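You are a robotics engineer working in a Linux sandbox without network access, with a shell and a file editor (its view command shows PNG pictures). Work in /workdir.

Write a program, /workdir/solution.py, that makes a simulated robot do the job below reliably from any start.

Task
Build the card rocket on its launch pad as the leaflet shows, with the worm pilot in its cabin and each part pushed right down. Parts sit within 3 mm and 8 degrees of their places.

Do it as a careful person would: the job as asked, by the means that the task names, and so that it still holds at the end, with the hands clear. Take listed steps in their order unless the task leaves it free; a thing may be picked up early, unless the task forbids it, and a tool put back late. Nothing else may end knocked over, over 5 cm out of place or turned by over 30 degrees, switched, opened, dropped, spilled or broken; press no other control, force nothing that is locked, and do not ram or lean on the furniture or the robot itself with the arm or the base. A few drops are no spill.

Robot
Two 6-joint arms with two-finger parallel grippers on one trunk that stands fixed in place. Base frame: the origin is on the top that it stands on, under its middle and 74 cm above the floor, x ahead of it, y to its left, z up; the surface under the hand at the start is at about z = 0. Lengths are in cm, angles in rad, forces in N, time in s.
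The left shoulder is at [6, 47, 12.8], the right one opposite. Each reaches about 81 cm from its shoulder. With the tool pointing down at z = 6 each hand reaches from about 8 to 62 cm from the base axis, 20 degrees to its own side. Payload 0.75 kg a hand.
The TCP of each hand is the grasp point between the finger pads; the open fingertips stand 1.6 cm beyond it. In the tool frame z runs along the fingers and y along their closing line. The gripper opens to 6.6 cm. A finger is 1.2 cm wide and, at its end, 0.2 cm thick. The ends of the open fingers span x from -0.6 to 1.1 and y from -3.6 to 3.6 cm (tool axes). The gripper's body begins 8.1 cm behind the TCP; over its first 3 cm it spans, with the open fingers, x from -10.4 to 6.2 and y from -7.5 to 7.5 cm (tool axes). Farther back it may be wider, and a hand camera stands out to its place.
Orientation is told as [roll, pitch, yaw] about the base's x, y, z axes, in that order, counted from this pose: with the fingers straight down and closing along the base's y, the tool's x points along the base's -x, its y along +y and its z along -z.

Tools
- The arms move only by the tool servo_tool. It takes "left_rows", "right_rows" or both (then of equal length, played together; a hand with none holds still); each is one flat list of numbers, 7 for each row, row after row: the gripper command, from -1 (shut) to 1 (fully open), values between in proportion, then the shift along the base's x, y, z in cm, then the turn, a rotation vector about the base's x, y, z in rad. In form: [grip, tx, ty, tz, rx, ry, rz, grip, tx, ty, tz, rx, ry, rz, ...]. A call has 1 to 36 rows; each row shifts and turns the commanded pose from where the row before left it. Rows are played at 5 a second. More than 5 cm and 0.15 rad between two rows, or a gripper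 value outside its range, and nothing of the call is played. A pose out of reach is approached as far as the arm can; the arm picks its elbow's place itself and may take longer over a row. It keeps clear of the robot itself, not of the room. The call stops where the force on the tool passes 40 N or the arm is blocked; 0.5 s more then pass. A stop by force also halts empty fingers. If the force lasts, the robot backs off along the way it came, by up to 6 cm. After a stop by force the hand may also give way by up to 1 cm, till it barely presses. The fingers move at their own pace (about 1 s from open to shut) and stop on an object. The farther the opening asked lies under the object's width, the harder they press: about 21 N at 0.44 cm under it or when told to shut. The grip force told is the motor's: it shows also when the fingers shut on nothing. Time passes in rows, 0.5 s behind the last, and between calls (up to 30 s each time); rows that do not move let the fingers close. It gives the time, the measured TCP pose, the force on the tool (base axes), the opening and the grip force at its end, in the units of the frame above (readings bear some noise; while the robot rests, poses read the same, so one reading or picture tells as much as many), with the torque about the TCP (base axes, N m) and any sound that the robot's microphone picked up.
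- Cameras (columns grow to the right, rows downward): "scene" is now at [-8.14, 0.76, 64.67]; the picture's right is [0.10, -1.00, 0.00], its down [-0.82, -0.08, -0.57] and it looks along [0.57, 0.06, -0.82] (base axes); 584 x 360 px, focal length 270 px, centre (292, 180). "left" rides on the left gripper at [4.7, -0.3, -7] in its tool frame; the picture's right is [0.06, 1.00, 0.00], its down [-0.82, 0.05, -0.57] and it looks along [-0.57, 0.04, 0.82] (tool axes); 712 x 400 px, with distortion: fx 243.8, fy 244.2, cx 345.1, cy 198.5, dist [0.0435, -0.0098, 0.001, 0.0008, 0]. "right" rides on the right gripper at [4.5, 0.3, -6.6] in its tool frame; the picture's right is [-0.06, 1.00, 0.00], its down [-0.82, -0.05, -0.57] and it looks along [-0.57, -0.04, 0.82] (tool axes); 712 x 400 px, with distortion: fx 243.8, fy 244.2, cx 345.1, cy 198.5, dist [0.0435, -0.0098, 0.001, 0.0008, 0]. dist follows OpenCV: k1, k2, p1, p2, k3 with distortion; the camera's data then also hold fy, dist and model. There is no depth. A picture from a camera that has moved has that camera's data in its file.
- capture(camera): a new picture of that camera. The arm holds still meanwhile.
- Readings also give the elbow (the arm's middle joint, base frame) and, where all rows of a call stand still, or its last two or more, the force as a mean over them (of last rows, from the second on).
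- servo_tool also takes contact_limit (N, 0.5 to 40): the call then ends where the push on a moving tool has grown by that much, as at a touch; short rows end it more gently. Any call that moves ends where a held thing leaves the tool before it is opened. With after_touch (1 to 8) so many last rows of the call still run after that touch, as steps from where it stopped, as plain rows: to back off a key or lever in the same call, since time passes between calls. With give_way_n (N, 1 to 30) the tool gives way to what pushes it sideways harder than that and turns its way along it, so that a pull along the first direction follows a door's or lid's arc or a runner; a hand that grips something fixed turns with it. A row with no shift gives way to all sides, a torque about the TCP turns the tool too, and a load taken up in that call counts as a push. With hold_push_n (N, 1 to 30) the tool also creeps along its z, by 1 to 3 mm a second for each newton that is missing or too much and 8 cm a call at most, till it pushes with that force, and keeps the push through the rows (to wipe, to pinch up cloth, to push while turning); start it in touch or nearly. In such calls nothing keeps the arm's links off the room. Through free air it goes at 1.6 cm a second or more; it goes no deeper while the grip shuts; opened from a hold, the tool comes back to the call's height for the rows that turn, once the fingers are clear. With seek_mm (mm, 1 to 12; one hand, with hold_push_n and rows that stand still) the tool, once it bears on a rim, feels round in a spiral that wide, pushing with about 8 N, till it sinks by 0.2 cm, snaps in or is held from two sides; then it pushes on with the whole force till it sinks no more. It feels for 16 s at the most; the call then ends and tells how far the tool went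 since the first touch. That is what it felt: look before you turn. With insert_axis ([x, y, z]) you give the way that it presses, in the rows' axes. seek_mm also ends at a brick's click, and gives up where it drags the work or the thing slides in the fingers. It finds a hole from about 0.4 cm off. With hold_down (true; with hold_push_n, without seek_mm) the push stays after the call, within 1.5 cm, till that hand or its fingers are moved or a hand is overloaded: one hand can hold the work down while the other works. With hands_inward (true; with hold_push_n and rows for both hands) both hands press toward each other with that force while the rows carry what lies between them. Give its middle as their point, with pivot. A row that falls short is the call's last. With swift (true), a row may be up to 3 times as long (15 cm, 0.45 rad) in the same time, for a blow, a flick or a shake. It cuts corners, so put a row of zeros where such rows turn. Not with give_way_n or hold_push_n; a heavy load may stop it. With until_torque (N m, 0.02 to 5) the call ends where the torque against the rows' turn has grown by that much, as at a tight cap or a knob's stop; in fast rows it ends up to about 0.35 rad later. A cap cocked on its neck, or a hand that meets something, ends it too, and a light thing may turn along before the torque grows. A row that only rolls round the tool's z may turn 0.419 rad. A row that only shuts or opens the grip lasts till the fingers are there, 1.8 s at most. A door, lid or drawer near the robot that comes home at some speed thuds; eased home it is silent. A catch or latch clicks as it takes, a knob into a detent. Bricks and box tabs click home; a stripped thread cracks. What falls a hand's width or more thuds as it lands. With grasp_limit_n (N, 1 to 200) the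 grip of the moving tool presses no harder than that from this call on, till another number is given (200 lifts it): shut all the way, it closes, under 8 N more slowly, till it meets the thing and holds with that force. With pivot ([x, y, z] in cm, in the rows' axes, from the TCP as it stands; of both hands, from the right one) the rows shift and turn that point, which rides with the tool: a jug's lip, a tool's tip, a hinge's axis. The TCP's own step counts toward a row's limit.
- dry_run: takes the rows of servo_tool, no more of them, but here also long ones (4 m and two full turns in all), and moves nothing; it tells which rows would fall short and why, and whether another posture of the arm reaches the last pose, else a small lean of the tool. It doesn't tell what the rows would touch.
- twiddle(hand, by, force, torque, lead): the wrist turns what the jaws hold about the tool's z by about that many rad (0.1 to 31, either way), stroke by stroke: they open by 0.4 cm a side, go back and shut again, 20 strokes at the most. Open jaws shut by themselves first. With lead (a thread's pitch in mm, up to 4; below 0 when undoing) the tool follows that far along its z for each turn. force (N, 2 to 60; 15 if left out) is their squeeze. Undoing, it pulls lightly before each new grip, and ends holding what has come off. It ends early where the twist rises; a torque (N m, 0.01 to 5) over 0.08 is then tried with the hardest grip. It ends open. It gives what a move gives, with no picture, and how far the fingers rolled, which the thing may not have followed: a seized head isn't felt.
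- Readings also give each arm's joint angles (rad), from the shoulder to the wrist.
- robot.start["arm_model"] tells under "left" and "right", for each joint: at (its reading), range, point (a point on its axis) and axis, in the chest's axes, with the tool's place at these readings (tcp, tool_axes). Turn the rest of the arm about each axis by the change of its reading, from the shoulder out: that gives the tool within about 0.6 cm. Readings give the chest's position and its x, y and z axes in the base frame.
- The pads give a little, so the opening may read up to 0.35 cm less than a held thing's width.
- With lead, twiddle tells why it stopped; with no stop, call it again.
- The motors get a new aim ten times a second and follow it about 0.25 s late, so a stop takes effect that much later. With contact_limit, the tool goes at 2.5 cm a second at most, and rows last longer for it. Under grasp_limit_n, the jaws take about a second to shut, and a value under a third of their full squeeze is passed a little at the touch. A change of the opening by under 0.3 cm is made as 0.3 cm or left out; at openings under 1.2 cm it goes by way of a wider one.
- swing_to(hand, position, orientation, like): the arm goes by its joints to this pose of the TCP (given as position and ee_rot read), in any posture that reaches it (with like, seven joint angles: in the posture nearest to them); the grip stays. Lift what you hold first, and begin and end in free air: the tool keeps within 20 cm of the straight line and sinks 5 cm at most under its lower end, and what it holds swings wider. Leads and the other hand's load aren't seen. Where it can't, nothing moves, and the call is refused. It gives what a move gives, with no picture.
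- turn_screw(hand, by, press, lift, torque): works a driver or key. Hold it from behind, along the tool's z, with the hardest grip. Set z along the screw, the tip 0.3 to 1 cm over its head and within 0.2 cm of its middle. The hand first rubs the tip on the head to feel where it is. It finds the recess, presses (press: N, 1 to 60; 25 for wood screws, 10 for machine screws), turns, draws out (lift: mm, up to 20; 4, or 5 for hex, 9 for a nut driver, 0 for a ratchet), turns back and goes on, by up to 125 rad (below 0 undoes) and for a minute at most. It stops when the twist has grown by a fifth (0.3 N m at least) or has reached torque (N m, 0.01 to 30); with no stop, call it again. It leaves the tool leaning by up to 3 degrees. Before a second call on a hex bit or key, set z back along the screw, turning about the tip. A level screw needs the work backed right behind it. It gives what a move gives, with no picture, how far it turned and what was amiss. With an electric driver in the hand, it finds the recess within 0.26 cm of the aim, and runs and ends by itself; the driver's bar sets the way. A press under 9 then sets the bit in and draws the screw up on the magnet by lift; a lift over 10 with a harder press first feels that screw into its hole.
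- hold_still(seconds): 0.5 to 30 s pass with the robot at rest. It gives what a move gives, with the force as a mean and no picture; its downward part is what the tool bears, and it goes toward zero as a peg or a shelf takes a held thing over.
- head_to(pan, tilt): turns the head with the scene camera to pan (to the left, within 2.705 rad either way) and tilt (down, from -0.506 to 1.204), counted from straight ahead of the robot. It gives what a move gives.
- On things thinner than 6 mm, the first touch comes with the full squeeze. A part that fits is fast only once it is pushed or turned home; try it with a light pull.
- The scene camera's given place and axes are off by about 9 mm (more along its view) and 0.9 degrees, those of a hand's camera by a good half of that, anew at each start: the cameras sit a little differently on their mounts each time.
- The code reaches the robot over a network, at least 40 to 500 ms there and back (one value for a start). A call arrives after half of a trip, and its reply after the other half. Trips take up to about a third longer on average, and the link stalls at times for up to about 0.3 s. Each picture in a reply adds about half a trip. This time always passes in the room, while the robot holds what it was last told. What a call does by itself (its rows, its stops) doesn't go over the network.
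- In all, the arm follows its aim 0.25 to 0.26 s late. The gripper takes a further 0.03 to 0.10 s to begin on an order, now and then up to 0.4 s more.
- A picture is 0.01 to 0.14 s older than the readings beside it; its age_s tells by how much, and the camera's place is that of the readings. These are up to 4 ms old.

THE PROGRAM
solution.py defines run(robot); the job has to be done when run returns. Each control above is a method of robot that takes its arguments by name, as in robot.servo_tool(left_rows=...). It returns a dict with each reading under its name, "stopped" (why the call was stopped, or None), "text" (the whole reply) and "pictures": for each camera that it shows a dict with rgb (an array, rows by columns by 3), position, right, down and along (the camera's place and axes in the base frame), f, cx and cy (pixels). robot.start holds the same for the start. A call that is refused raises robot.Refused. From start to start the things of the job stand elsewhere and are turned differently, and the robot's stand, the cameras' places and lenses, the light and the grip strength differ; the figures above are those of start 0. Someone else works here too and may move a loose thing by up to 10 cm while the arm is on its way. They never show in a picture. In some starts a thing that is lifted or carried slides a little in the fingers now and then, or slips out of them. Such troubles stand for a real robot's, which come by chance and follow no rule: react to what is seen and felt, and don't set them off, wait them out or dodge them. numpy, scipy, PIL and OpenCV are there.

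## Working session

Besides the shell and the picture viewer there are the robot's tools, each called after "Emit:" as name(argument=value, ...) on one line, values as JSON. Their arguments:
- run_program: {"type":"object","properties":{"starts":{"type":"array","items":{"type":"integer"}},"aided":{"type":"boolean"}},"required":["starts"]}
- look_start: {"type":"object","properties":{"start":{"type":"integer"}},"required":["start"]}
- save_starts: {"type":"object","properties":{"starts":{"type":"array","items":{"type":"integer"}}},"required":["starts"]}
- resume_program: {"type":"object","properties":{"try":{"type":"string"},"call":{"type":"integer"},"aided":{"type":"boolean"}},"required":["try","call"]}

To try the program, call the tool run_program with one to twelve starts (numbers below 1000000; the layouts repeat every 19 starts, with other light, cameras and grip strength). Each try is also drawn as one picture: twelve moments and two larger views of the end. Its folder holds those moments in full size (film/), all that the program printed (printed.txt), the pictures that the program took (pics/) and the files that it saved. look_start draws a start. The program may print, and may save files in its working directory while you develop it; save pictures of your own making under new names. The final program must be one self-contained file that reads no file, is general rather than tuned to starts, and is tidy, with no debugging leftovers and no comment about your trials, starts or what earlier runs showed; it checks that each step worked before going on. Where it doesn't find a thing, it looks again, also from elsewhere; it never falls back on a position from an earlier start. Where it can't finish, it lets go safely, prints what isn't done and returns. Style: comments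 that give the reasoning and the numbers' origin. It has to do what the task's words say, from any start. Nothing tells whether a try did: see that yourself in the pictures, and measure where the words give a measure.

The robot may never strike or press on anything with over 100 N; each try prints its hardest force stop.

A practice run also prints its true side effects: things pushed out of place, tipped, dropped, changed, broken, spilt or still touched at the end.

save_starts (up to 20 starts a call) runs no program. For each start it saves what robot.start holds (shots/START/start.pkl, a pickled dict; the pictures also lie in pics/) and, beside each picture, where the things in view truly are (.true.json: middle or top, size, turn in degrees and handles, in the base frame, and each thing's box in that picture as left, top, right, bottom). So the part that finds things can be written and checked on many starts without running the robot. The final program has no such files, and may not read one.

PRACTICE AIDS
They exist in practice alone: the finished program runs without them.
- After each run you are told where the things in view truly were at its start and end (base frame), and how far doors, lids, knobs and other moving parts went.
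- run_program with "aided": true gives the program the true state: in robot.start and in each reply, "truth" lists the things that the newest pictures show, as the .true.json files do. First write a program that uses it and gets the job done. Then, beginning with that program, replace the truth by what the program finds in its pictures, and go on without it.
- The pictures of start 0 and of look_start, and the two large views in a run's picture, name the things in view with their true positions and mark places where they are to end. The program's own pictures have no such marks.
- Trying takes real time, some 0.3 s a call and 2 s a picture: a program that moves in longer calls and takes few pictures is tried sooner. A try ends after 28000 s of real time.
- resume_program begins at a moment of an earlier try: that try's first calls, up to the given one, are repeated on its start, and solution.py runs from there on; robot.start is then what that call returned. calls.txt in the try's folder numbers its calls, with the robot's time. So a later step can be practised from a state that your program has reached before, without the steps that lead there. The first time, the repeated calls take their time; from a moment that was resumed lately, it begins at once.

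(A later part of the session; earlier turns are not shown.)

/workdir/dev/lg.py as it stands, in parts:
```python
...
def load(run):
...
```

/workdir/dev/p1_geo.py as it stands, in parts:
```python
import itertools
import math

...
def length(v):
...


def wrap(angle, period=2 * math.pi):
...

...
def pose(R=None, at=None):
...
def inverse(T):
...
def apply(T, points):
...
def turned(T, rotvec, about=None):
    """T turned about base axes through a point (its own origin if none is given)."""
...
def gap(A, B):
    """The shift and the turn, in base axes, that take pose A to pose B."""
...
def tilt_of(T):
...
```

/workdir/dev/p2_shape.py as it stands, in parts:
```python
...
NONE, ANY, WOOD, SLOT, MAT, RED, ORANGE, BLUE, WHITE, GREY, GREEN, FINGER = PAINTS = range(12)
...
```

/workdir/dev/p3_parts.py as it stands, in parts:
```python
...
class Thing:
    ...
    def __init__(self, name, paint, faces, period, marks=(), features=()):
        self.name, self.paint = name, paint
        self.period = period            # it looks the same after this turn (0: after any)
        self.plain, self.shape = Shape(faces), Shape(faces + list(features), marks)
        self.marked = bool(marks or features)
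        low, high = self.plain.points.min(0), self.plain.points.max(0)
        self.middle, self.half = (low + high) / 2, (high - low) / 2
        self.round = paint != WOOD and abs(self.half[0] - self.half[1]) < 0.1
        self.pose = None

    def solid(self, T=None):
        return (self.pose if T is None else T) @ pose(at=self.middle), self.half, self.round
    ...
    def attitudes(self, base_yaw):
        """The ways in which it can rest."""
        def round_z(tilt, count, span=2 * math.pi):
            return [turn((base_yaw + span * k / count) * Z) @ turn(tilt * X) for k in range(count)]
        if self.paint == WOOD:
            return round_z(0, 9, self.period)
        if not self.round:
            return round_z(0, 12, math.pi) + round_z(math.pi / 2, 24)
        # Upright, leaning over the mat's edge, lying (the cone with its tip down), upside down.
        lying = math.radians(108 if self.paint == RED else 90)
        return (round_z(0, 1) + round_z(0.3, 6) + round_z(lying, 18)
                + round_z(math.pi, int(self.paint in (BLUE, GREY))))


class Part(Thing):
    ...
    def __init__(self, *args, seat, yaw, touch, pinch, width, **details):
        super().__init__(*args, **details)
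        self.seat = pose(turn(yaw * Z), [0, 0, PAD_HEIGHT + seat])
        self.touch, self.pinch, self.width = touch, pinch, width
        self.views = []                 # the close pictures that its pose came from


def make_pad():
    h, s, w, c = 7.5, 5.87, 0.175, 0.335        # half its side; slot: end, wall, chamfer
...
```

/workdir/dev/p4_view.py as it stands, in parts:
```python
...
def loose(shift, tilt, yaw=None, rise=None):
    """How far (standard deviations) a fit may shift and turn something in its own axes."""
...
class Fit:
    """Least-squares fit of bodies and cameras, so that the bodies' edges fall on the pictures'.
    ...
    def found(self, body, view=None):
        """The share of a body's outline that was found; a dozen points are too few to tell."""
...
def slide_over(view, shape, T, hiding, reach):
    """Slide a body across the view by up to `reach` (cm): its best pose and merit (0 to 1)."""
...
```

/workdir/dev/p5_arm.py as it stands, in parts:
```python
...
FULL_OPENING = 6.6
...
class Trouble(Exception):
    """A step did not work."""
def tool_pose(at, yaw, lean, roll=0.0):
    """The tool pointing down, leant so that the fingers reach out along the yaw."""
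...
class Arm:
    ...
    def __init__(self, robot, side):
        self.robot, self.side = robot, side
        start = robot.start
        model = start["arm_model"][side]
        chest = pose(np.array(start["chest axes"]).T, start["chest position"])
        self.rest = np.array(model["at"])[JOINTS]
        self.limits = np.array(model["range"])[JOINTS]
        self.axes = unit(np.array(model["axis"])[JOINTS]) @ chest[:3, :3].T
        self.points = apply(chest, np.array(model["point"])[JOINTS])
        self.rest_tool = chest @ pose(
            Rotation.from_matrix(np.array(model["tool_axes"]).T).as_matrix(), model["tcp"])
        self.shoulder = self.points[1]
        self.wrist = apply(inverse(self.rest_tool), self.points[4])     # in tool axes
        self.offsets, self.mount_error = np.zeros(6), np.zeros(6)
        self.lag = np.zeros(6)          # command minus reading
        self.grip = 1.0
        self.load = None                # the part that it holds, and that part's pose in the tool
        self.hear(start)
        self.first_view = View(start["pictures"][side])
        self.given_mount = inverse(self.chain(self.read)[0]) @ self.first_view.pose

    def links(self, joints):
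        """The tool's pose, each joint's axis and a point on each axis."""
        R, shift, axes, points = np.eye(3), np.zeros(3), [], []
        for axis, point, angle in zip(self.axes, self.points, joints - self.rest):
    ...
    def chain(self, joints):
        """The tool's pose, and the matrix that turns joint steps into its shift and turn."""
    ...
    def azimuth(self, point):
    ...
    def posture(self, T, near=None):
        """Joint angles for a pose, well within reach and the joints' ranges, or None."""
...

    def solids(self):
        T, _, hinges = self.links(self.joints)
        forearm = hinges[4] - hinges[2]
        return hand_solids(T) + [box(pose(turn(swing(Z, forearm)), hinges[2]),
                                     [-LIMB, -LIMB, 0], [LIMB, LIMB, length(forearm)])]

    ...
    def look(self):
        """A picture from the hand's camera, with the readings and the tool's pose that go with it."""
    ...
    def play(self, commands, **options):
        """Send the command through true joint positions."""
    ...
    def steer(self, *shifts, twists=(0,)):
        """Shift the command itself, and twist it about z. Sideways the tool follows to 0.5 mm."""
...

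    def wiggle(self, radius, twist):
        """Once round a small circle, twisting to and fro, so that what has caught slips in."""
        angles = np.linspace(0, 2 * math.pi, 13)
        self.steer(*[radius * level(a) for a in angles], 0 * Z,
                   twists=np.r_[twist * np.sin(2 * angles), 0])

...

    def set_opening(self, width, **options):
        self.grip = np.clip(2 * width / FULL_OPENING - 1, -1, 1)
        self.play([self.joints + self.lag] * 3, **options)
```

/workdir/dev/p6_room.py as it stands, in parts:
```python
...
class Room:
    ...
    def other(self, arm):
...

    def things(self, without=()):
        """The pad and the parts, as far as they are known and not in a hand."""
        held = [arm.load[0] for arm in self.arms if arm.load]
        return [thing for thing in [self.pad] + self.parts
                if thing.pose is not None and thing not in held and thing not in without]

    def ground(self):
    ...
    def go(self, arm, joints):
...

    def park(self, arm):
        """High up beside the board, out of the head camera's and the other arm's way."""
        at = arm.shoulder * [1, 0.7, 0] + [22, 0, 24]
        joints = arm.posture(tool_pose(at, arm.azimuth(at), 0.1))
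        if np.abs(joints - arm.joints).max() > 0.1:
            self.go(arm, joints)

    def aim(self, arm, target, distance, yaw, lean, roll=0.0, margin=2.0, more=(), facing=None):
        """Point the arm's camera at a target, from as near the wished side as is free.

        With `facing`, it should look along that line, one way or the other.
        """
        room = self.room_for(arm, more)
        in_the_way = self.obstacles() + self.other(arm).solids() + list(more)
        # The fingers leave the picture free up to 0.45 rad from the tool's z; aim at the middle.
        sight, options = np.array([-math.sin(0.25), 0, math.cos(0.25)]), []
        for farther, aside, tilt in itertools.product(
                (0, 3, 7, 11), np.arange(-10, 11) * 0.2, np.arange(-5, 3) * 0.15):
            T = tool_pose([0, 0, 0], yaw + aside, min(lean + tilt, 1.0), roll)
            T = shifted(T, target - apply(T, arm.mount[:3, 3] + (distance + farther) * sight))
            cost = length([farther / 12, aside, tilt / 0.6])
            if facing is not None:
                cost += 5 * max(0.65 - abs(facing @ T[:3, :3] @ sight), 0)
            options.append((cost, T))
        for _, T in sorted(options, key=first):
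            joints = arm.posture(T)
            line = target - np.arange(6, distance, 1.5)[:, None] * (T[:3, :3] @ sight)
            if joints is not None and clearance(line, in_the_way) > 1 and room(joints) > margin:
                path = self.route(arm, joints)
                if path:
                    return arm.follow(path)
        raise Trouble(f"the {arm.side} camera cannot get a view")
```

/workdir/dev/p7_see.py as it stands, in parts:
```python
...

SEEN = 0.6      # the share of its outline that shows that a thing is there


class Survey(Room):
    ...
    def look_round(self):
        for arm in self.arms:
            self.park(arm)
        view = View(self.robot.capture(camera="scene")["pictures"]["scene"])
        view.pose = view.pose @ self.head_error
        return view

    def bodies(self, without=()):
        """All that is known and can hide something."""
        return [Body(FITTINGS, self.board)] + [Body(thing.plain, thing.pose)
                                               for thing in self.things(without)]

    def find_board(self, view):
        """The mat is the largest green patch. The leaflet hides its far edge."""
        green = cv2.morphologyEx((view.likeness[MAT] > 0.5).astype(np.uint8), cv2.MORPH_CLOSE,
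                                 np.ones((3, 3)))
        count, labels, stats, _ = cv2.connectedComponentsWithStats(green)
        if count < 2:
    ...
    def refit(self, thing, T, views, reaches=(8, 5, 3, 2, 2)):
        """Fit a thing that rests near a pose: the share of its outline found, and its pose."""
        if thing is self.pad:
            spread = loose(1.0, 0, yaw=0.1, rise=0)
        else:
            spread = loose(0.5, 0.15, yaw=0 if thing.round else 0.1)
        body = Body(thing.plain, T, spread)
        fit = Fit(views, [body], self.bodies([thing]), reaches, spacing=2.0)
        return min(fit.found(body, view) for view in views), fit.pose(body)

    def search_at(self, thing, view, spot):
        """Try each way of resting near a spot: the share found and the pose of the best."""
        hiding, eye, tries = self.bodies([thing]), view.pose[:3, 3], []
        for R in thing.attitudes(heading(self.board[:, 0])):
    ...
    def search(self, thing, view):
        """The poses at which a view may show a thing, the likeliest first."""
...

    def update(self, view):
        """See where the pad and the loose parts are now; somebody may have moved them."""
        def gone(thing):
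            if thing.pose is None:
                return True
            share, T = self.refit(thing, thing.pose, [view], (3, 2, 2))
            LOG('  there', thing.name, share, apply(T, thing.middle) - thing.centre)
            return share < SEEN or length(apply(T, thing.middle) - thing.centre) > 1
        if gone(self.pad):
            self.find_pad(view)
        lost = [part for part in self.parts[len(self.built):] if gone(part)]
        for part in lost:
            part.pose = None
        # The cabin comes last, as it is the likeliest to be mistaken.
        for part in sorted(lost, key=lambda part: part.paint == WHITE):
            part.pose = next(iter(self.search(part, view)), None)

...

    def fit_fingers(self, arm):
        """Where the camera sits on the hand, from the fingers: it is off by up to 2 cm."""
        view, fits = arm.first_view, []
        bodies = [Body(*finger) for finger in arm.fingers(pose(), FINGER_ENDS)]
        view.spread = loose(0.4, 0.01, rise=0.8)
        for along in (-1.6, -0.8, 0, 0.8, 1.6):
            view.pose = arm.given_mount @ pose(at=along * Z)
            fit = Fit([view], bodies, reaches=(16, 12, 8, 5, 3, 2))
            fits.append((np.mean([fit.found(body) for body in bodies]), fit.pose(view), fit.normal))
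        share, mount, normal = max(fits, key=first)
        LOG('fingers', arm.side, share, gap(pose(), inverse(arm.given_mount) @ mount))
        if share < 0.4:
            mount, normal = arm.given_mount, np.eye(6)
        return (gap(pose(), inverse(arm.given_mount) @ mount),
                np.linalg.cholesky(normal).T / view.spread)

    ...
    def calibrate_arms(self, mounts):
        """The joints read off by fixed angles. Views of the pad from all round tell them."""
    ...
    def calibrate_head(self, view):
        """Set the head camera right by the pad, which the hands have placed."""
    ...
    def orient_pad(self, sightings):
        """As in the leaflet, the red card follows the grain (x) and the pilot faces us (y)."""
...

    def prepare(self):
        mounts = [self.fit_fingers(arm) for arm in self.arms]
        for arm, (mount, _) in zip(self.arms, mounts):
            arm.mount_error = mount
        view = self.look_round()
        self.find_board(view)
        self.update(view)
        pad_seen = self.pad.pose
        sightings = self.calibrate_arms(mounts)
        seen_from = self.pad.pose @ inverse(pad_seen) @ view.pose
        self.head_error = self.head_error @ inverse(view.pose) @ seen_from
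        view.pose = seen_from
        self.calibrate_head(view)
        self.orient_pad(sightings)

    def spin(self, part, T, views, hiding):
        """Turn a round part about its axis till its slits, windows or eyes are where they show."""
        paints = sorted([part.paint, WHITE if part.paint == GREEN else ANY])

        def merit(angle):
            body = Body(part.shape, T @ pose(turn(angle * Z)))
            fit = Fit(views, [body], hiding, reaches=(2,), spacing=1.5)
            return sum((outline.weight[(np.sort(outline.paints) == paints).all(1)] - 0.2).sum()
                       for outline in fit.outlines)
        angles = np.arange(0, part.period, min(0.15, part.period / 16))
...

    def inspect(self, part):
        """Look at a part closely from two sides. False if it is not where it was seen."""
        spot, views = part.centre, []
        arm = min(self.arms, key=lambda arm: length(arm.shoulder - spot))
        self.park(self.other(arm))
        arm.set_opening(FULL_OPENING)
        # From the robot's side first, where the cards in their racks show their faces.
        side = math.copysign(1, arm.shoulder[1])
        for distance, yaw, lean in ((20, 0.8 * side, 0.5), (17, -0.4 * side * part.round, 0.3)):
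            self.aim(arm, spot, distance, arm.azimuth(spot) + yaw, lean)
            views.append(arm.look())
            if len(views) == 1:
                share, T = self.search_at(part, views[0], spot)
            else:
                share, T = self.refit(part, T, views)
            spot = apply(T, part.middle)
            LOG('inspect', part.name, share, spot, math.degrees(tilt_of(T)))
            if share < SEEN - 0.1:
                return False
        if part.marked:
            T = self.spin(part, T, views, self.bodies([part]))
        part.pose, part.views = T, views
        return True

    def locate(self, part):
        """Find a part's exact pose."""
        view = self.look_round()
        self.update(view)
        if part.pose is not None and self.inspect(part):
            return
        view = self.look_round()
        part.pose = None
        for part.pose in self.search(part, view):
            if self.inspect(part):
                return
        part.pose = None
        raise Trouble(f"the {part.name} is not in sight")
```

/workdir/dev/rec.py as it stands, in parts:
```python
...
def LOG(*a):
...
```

```bash
cd /workdir/dev; mkdir -p old; cp p[0-9]_*.py old/; python3 - <<'EOF'
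import re
s=open('p5_arm.py').read()
a=s.index('    def wiggle(self, radius, twist):')
b=s.index('    def set_opening(')
s=s[:a]+'''    def wiggle(self, along, across, twist):
        """Once round a small ellipse, twisting to and fro, so that what has caught slips in."""
        angles = np.linspace(0, 2 * math.pi, 13)
        self.steer(*[math.sin(a) * along + math.cos(a) * across for a in angles], 0 * Z,
                   twists=np.r_[twist * np.sin(2 * angles), 0])

    def push_down(self, goal, point, guided, wiggle=None, firm=3):
        """Go down till a goal is reached or `firm` steps have been blocked, then ease off.

        Below the height `guided` the work itself leads the tool, so it is hardly steered.
        """
        blocks, easy, miss = 0, self.lag, self.miss(goal, point)
        wiggles = [wiggle] * 2 if wiggle else []
        for _ in range(40):
            self.steer((1.0 if -miss[2] > guided else 0.3) * miss * [1, 1, 0] - 0.3 * Z)
            before, miss = miss, self.miss(goal, point)
            # The joints stick for some steps in free air too, but then the force reads under
            # 5 N. Each step against something solid adds about 3 N.
            force, sank = self.force[2], miss[2] - before[2] > 0.08
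            blocked = force >= (9 if sank else 5)
            blocks = blocks + 1 if blocked else 0 if sank else blocks
            if force < 5:
                easy = self.lag
            LOG('push', blocks, miss, gap(self.tool, goal)[3:], self.force)
            if miss[2] > (-0.15 if blocks else 0.2) or blocks >= firm or force > 5 + 3.5 * firm:
                break
            if blocked and wiggles:
                self.wiggle(*wiggles.pop())
                LOG('push', 9, self.miss(goal, point), gap(self.tool, goal)[3:], self.force)
        self.play([self.joints + easy])

'''+s[b:]
s=s.replace('''    def solids(self):
        T, _, hinges = self.links(self.joints)
''','''    def solids(self, joints=None):
        T, _, hinges = self.links(self.joints if joints is None else joints)
''')
s=s.replace('''        self.given_mount = inverse(self.chain(self.read)[0]) @ self.first_view.pose
''','''        self.given_mount = inverse(self.chain(self.read)[0]) @ self.first_view.pose
        # High up beside the board it is out of the head camera's and the other arm's way.
        aside = self.shoulder * [1, 0.7, 0] + [22, 0, 24]
        self.parked = self.posture(tool_pose(aside, self.azimuth(aside), 0.1))
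''')
open('p5_arm.py','w').write(s)

s=open('p6_room.py').read()
a=s.index('    def park(self, arm):')
b=s.index('    def aim(')
s=s[:a]+'''    def park(self, arm):
        if np.abs(arm.parked - arm.joints).max() > 0.1:
            self.go(arm, arm.parked)

'''+s[b:]
open('p6_room.py','w').write(s)

s=open('p3_parts.py').read()
s=s.replace('''        self.pose = None

    def solid''','''        self.lying = math.radians(108 if paint == RED else 90)  # the cone lies with its tip down
        self.pose = None

    def solid''')
s=s.replace('''        # Upright, leaning over the mat's edge, lying (the cone with its tip down), upside down.
        lying = math.radians(108 if self.paint == RED else 90)
        return (round_z(0, 1) + round_z(0.3, 6) + round_z(lying, 18)
''','''        # Upright, leaning over the mat's edge, lying, upside down.
        return (round_z(0, 1) + round_z(0.3, 6) + round_z(self.lying, 18)
''')
s=s.replace('''        self.views = []                 # the close pictures that its pose came from
''','''        self.views = []                 # the close pictures that its pose came from
        self.rest = None                # where it last was on the table
        self.tried = []                 # the arms and tool axes with which it has been taken
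''')
open('p3_parts.py','w').write(s)
EOF
```

```text
(no output)
```

```bash
cd /workdir; grep -h took runs/020_*/out.txt runs/019_start0/out.txt | cut -c1-100; cd dev; python3 - <<'EOF'
s=open('p7_see.py').read()

s=s.replace('''        view.pose = view.pose @ self.head_error
        return view
''','''        view.pose = view.pose @ self.head_error
        return view

    def overviews(self):
        """Pictures of the table: the head's, then the hands', which see behind things."""
        yield self.look_round()
        for (x, y), arm in itertools.product([(0, 5), (-8, 25), (-28, 18)], self.arms):
            spot = apply(self.board, [x, math.copysign(y, arm.shoulder[1]), 0])
            self.park(self.other(arm))
            with contextlib.suppress(Trouble):
                self.aim(arm, spot, 28, arm.azimuth(spot), 0.4, margin=4)
                yield arm.look()
''')

s=s.replace('''        fit = Fit(views, [body], self.bodies([thing]), reaches, spacing=2.0)
        return min(fit.found(body, view) for view in views), fit.pose(body)
''','''        fit = Fit(views, [body], self.bodies([thing]), reaches, spacing=2.0)
        share = min(fit.found(body, view) for view in views)
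        for view in views:
            view.pose = fit.pose(view)
        return share, fit.pose(body)
''')

a=s.index('    def update(self, view):')
b=s.index('    def fit_fingers(')
s=s[:a]+'''    def gone(self, thing, view):
        if thing.pose is None:
            return True
        share, T = self.refit(thing, thing.pose, [view], (3, 2, 2))
        LOG('  there', thing.name, share, apply(T, thing.middle) - thing.centre)
        # The head camera places the pad to 2 mm, the small parts to 5 mm.
        limit = 0.5 if thing is self.pad else 1.0
        return share < SEEN or length(apply(T, thing.middle) - thing.centre) > limit

    def update(self):
        """See where the pad and the loose parts are now; somebody may have moved them."""
        view = self.look_round()
        if self.gone(self.pad, view):
            self.find_pad()
        lost = {part: part.pose for part in self.parts[len(self.built):]
                if not self.holder(part) and self.gone(part, view)}
        for part in lost:
            part.pose = None
        # The cabin comes last, as it is the likeliest to be mistaken. What shows nowhere may
        # just be hidden, so the arms go on keeping clear of its place.
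        for part in sorted(lost, key=lambda part: part.paint == WHITE):
            part.pose = next(iter(self.search(part, view)), lost[part])

    def move_pad(self, T):
        """The pad is at a new pose, and the rocket with it."""
        if self.pad.pose is not None:
            spun = gap(self.pad.pose, T)[5]
            T = turned(T, (wrap(spun, self.pad.period) - spun) * Z)
        for part in self.built:
            part.pose = T @ inverse(self.pad.pose) @ part.pose
        self.pad.pose = T

    def find_pad(self):
        for view in self.overviews():
            for T in self.search(self.pad, view):
                return self.move_pad(T)
        raise Trouble("the launch pad is not in sight")

'''+s[b:]

a=s.index('    def prepare(self):')
b=s.index('    def spin(')
s=s[:a]+'''    def prepare(self):
        """Find the board and the things on it, and calibrate both arms and all three cameras."""
        mounts = [self.fit_fingers(arm) for arm in self.arms]
        for arm, (mount, _) in zip(self.arms, mounts):
            arm.offsets, arm.mount_error = np.zeros(6), mount
        self.head_error, self.pad.pose = pose(), None
        view = self.look_round()
        self.find_board(view)
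        self.update(view)
        pad_seen = self.pad.pose
        sightings = self.calibrate_arms(mounts)
        self.head_error = inverse(view.pose) @ self.pad.pose @ inverse(pad_seen) @ view.pose
        view = self.look_round()
        if self.gone(self.pad, view):
            raise Trouble("the launch pad was moved while the hands looked at it")
        self.calibrate_head(view)
        self.orient_pad(sightings)

'''+s[b:]

a=s.index('    def inspect(self, part):')
s=s[:a]+'''    def inspect(self, part):
        """Look at a part closely from two sides. False if it is not where it was seen."""
        T, views, hiding = part.pose, [], self.bodies([part])
        arm = min(self.arms, key=lambda arm: length(arm.shoulder - part.centre))
        self.park(self.other(arm))
        arm.set_opening(FULL_OPENING)
        # From the robot's side first, where the cards in their racks show their faces.
        side = math.copysign(1, arm.shoulder[1])
        for distance, yaw, lean in ((20, 0.8 * side, 0.5), (17, -0.4 * side * part.round, 0.3)):
            spot = apply(T, part.middle)
            self.aim(arm, spot, distance, arm.azimuth(spot) + yaw, lean)
            views.append(arm.look())
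            if len(views) == 2:
                views[0].spread = AGREEMENT
                share, T = self.refit(part, T, views)
            else:
                # It most likely rests on the table; if not, it may be as it was last seen.
                T = slide_over(views[0], part.plain, T, hiding, 1.5)[0]
                share, T = max(self.search_at(part, views[0], spot), self.refit(part, T, views),
                               key=lambda entry: min(entry[0], 0.7))
            LOG('inspect', part.name, share, apply(T, part.middle), math.degrees(tilt_of(T)))
            if share < SEEN - 0.1:
                return False
        part.pose = self.spin(part, T, views, hiding) if part.marked else T
        part.views = views
        return True

    def whereabouts(self, part):
        """Poses at which a part may be: as last seen, as seen from elsewhere, or in its place."""
        if part.pose is not None:
            yield part.pose
        for view in self.overviews():
            part.pose = None
            yield from self.search(part, view)[:2]
        yield self.pad.pose @ part.seat

    def locate(self, part):
        """Find a part's exact pose."""
        for part.pose in self.whereabouts(part):
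            with contextlib.suppress(Trouble):
                if self.inspect(part):
                    return
        part.pose = None
        raise Trouble(f"the {part.name} is not in sight")


'''
s=s.replace('''    def update(self):
        """See where the pad and the loose parts are now; somebody may have moved them."""
        view = self.look_round()
''','''    def update(self, view):
        """See where the pad and the loose parts are now; somebody may have moved them."""
''')
s=s.replace('''            self.find_pad()
''','''            self.find_pad(view)
''')
s=s.replace('''    def find_pad(self):
        for view in self.overviews():
''','''    def find_pad(self, head_view):
        for view in itertools.chain([head_view], self.overviews()):
''')
s=s.replace('''SEEN = 0.6      # the share of its outline that shows that a thing is there
''','''SEEN = 0.6                      # the share of its outline that shows that a thing is there
AGREEMENT = loose(0.2, 0.007)   # of two camera poses, after the calibration
''')
open('p7_see.py','w').write(s)

s=open('p1_geo.py').read()
s=s.replace('import itertools\n','import contextlib\nimport itertools\n')
open('p1_geo.py','w').write(s)

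s=open('p6_room.py').read()
s=s.replace('''    def things(self, without=()):
        """The pad and the parts, as far as they are known and not in a hand."""
        held = [arm.load[0] for arm in self.arms if arm.load]
        return [thing for thing in [self.pad] + self.parts
                if thing.pose is not None and thing not in held and thing not in without]
''','''    def holder(self, thing):
        return next((arm for arm in self.arms if arm.load and arm.load[0] is thing), None)

    def things(self, without=()):
        """The pad and the parts, as far as they are known and not in a hand."""
        return [thing for thing in [self.pad] + self.parts
                if thing.pose is not None and not self.holder(thing) and thing not in without]
''')
open('p6_room.py','w').write(s)
EOF
```

```text
[53] took [0.022 0.06  0.089] 0.23
[109] took [-0.046 -0.066  0.332] 0.21
[49] took [0.041 0.018 0.167] 0.24
[95] took [ 0.114 -0.052 -0.031] 0.19
[49] took [ 0.054 -0.069  0.04 ] 0.23
[99] took [0.025 0.026 0.072] 0.19
[164] took [-0.044 -0.074  0.025] 4.35
[251] took [0.065 0.053 0.089] 5.05
[311] took [ 0.075 -0.021  0.182] 1.94
[363] took [ 0.041 -0.07   0.165] 4.33
[423] took [0.115 0.032 0.212] 4.52
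[54] took [-0.049  0.092  0.481] 0.21
[108] took [-0.07   0.06   0.051] 0.19
[178] took [ 0.037 -0.022  0.066] 4.14
[51] took [0.013 0.031 0.248] 0.25
[166] took [0.028 0.112 0.596] 0.23
[235] took [-0.074 -0.04   0.119] 4.54
[293] took [0.107 0.037 0.355] 5.04
[351] took [-0.165 -0.11   0.52 ] 1.97
[399] took [0.094 0.152 0.157] 4.58
[482] took [-0.091 -0.145  0.141] 4.66
```

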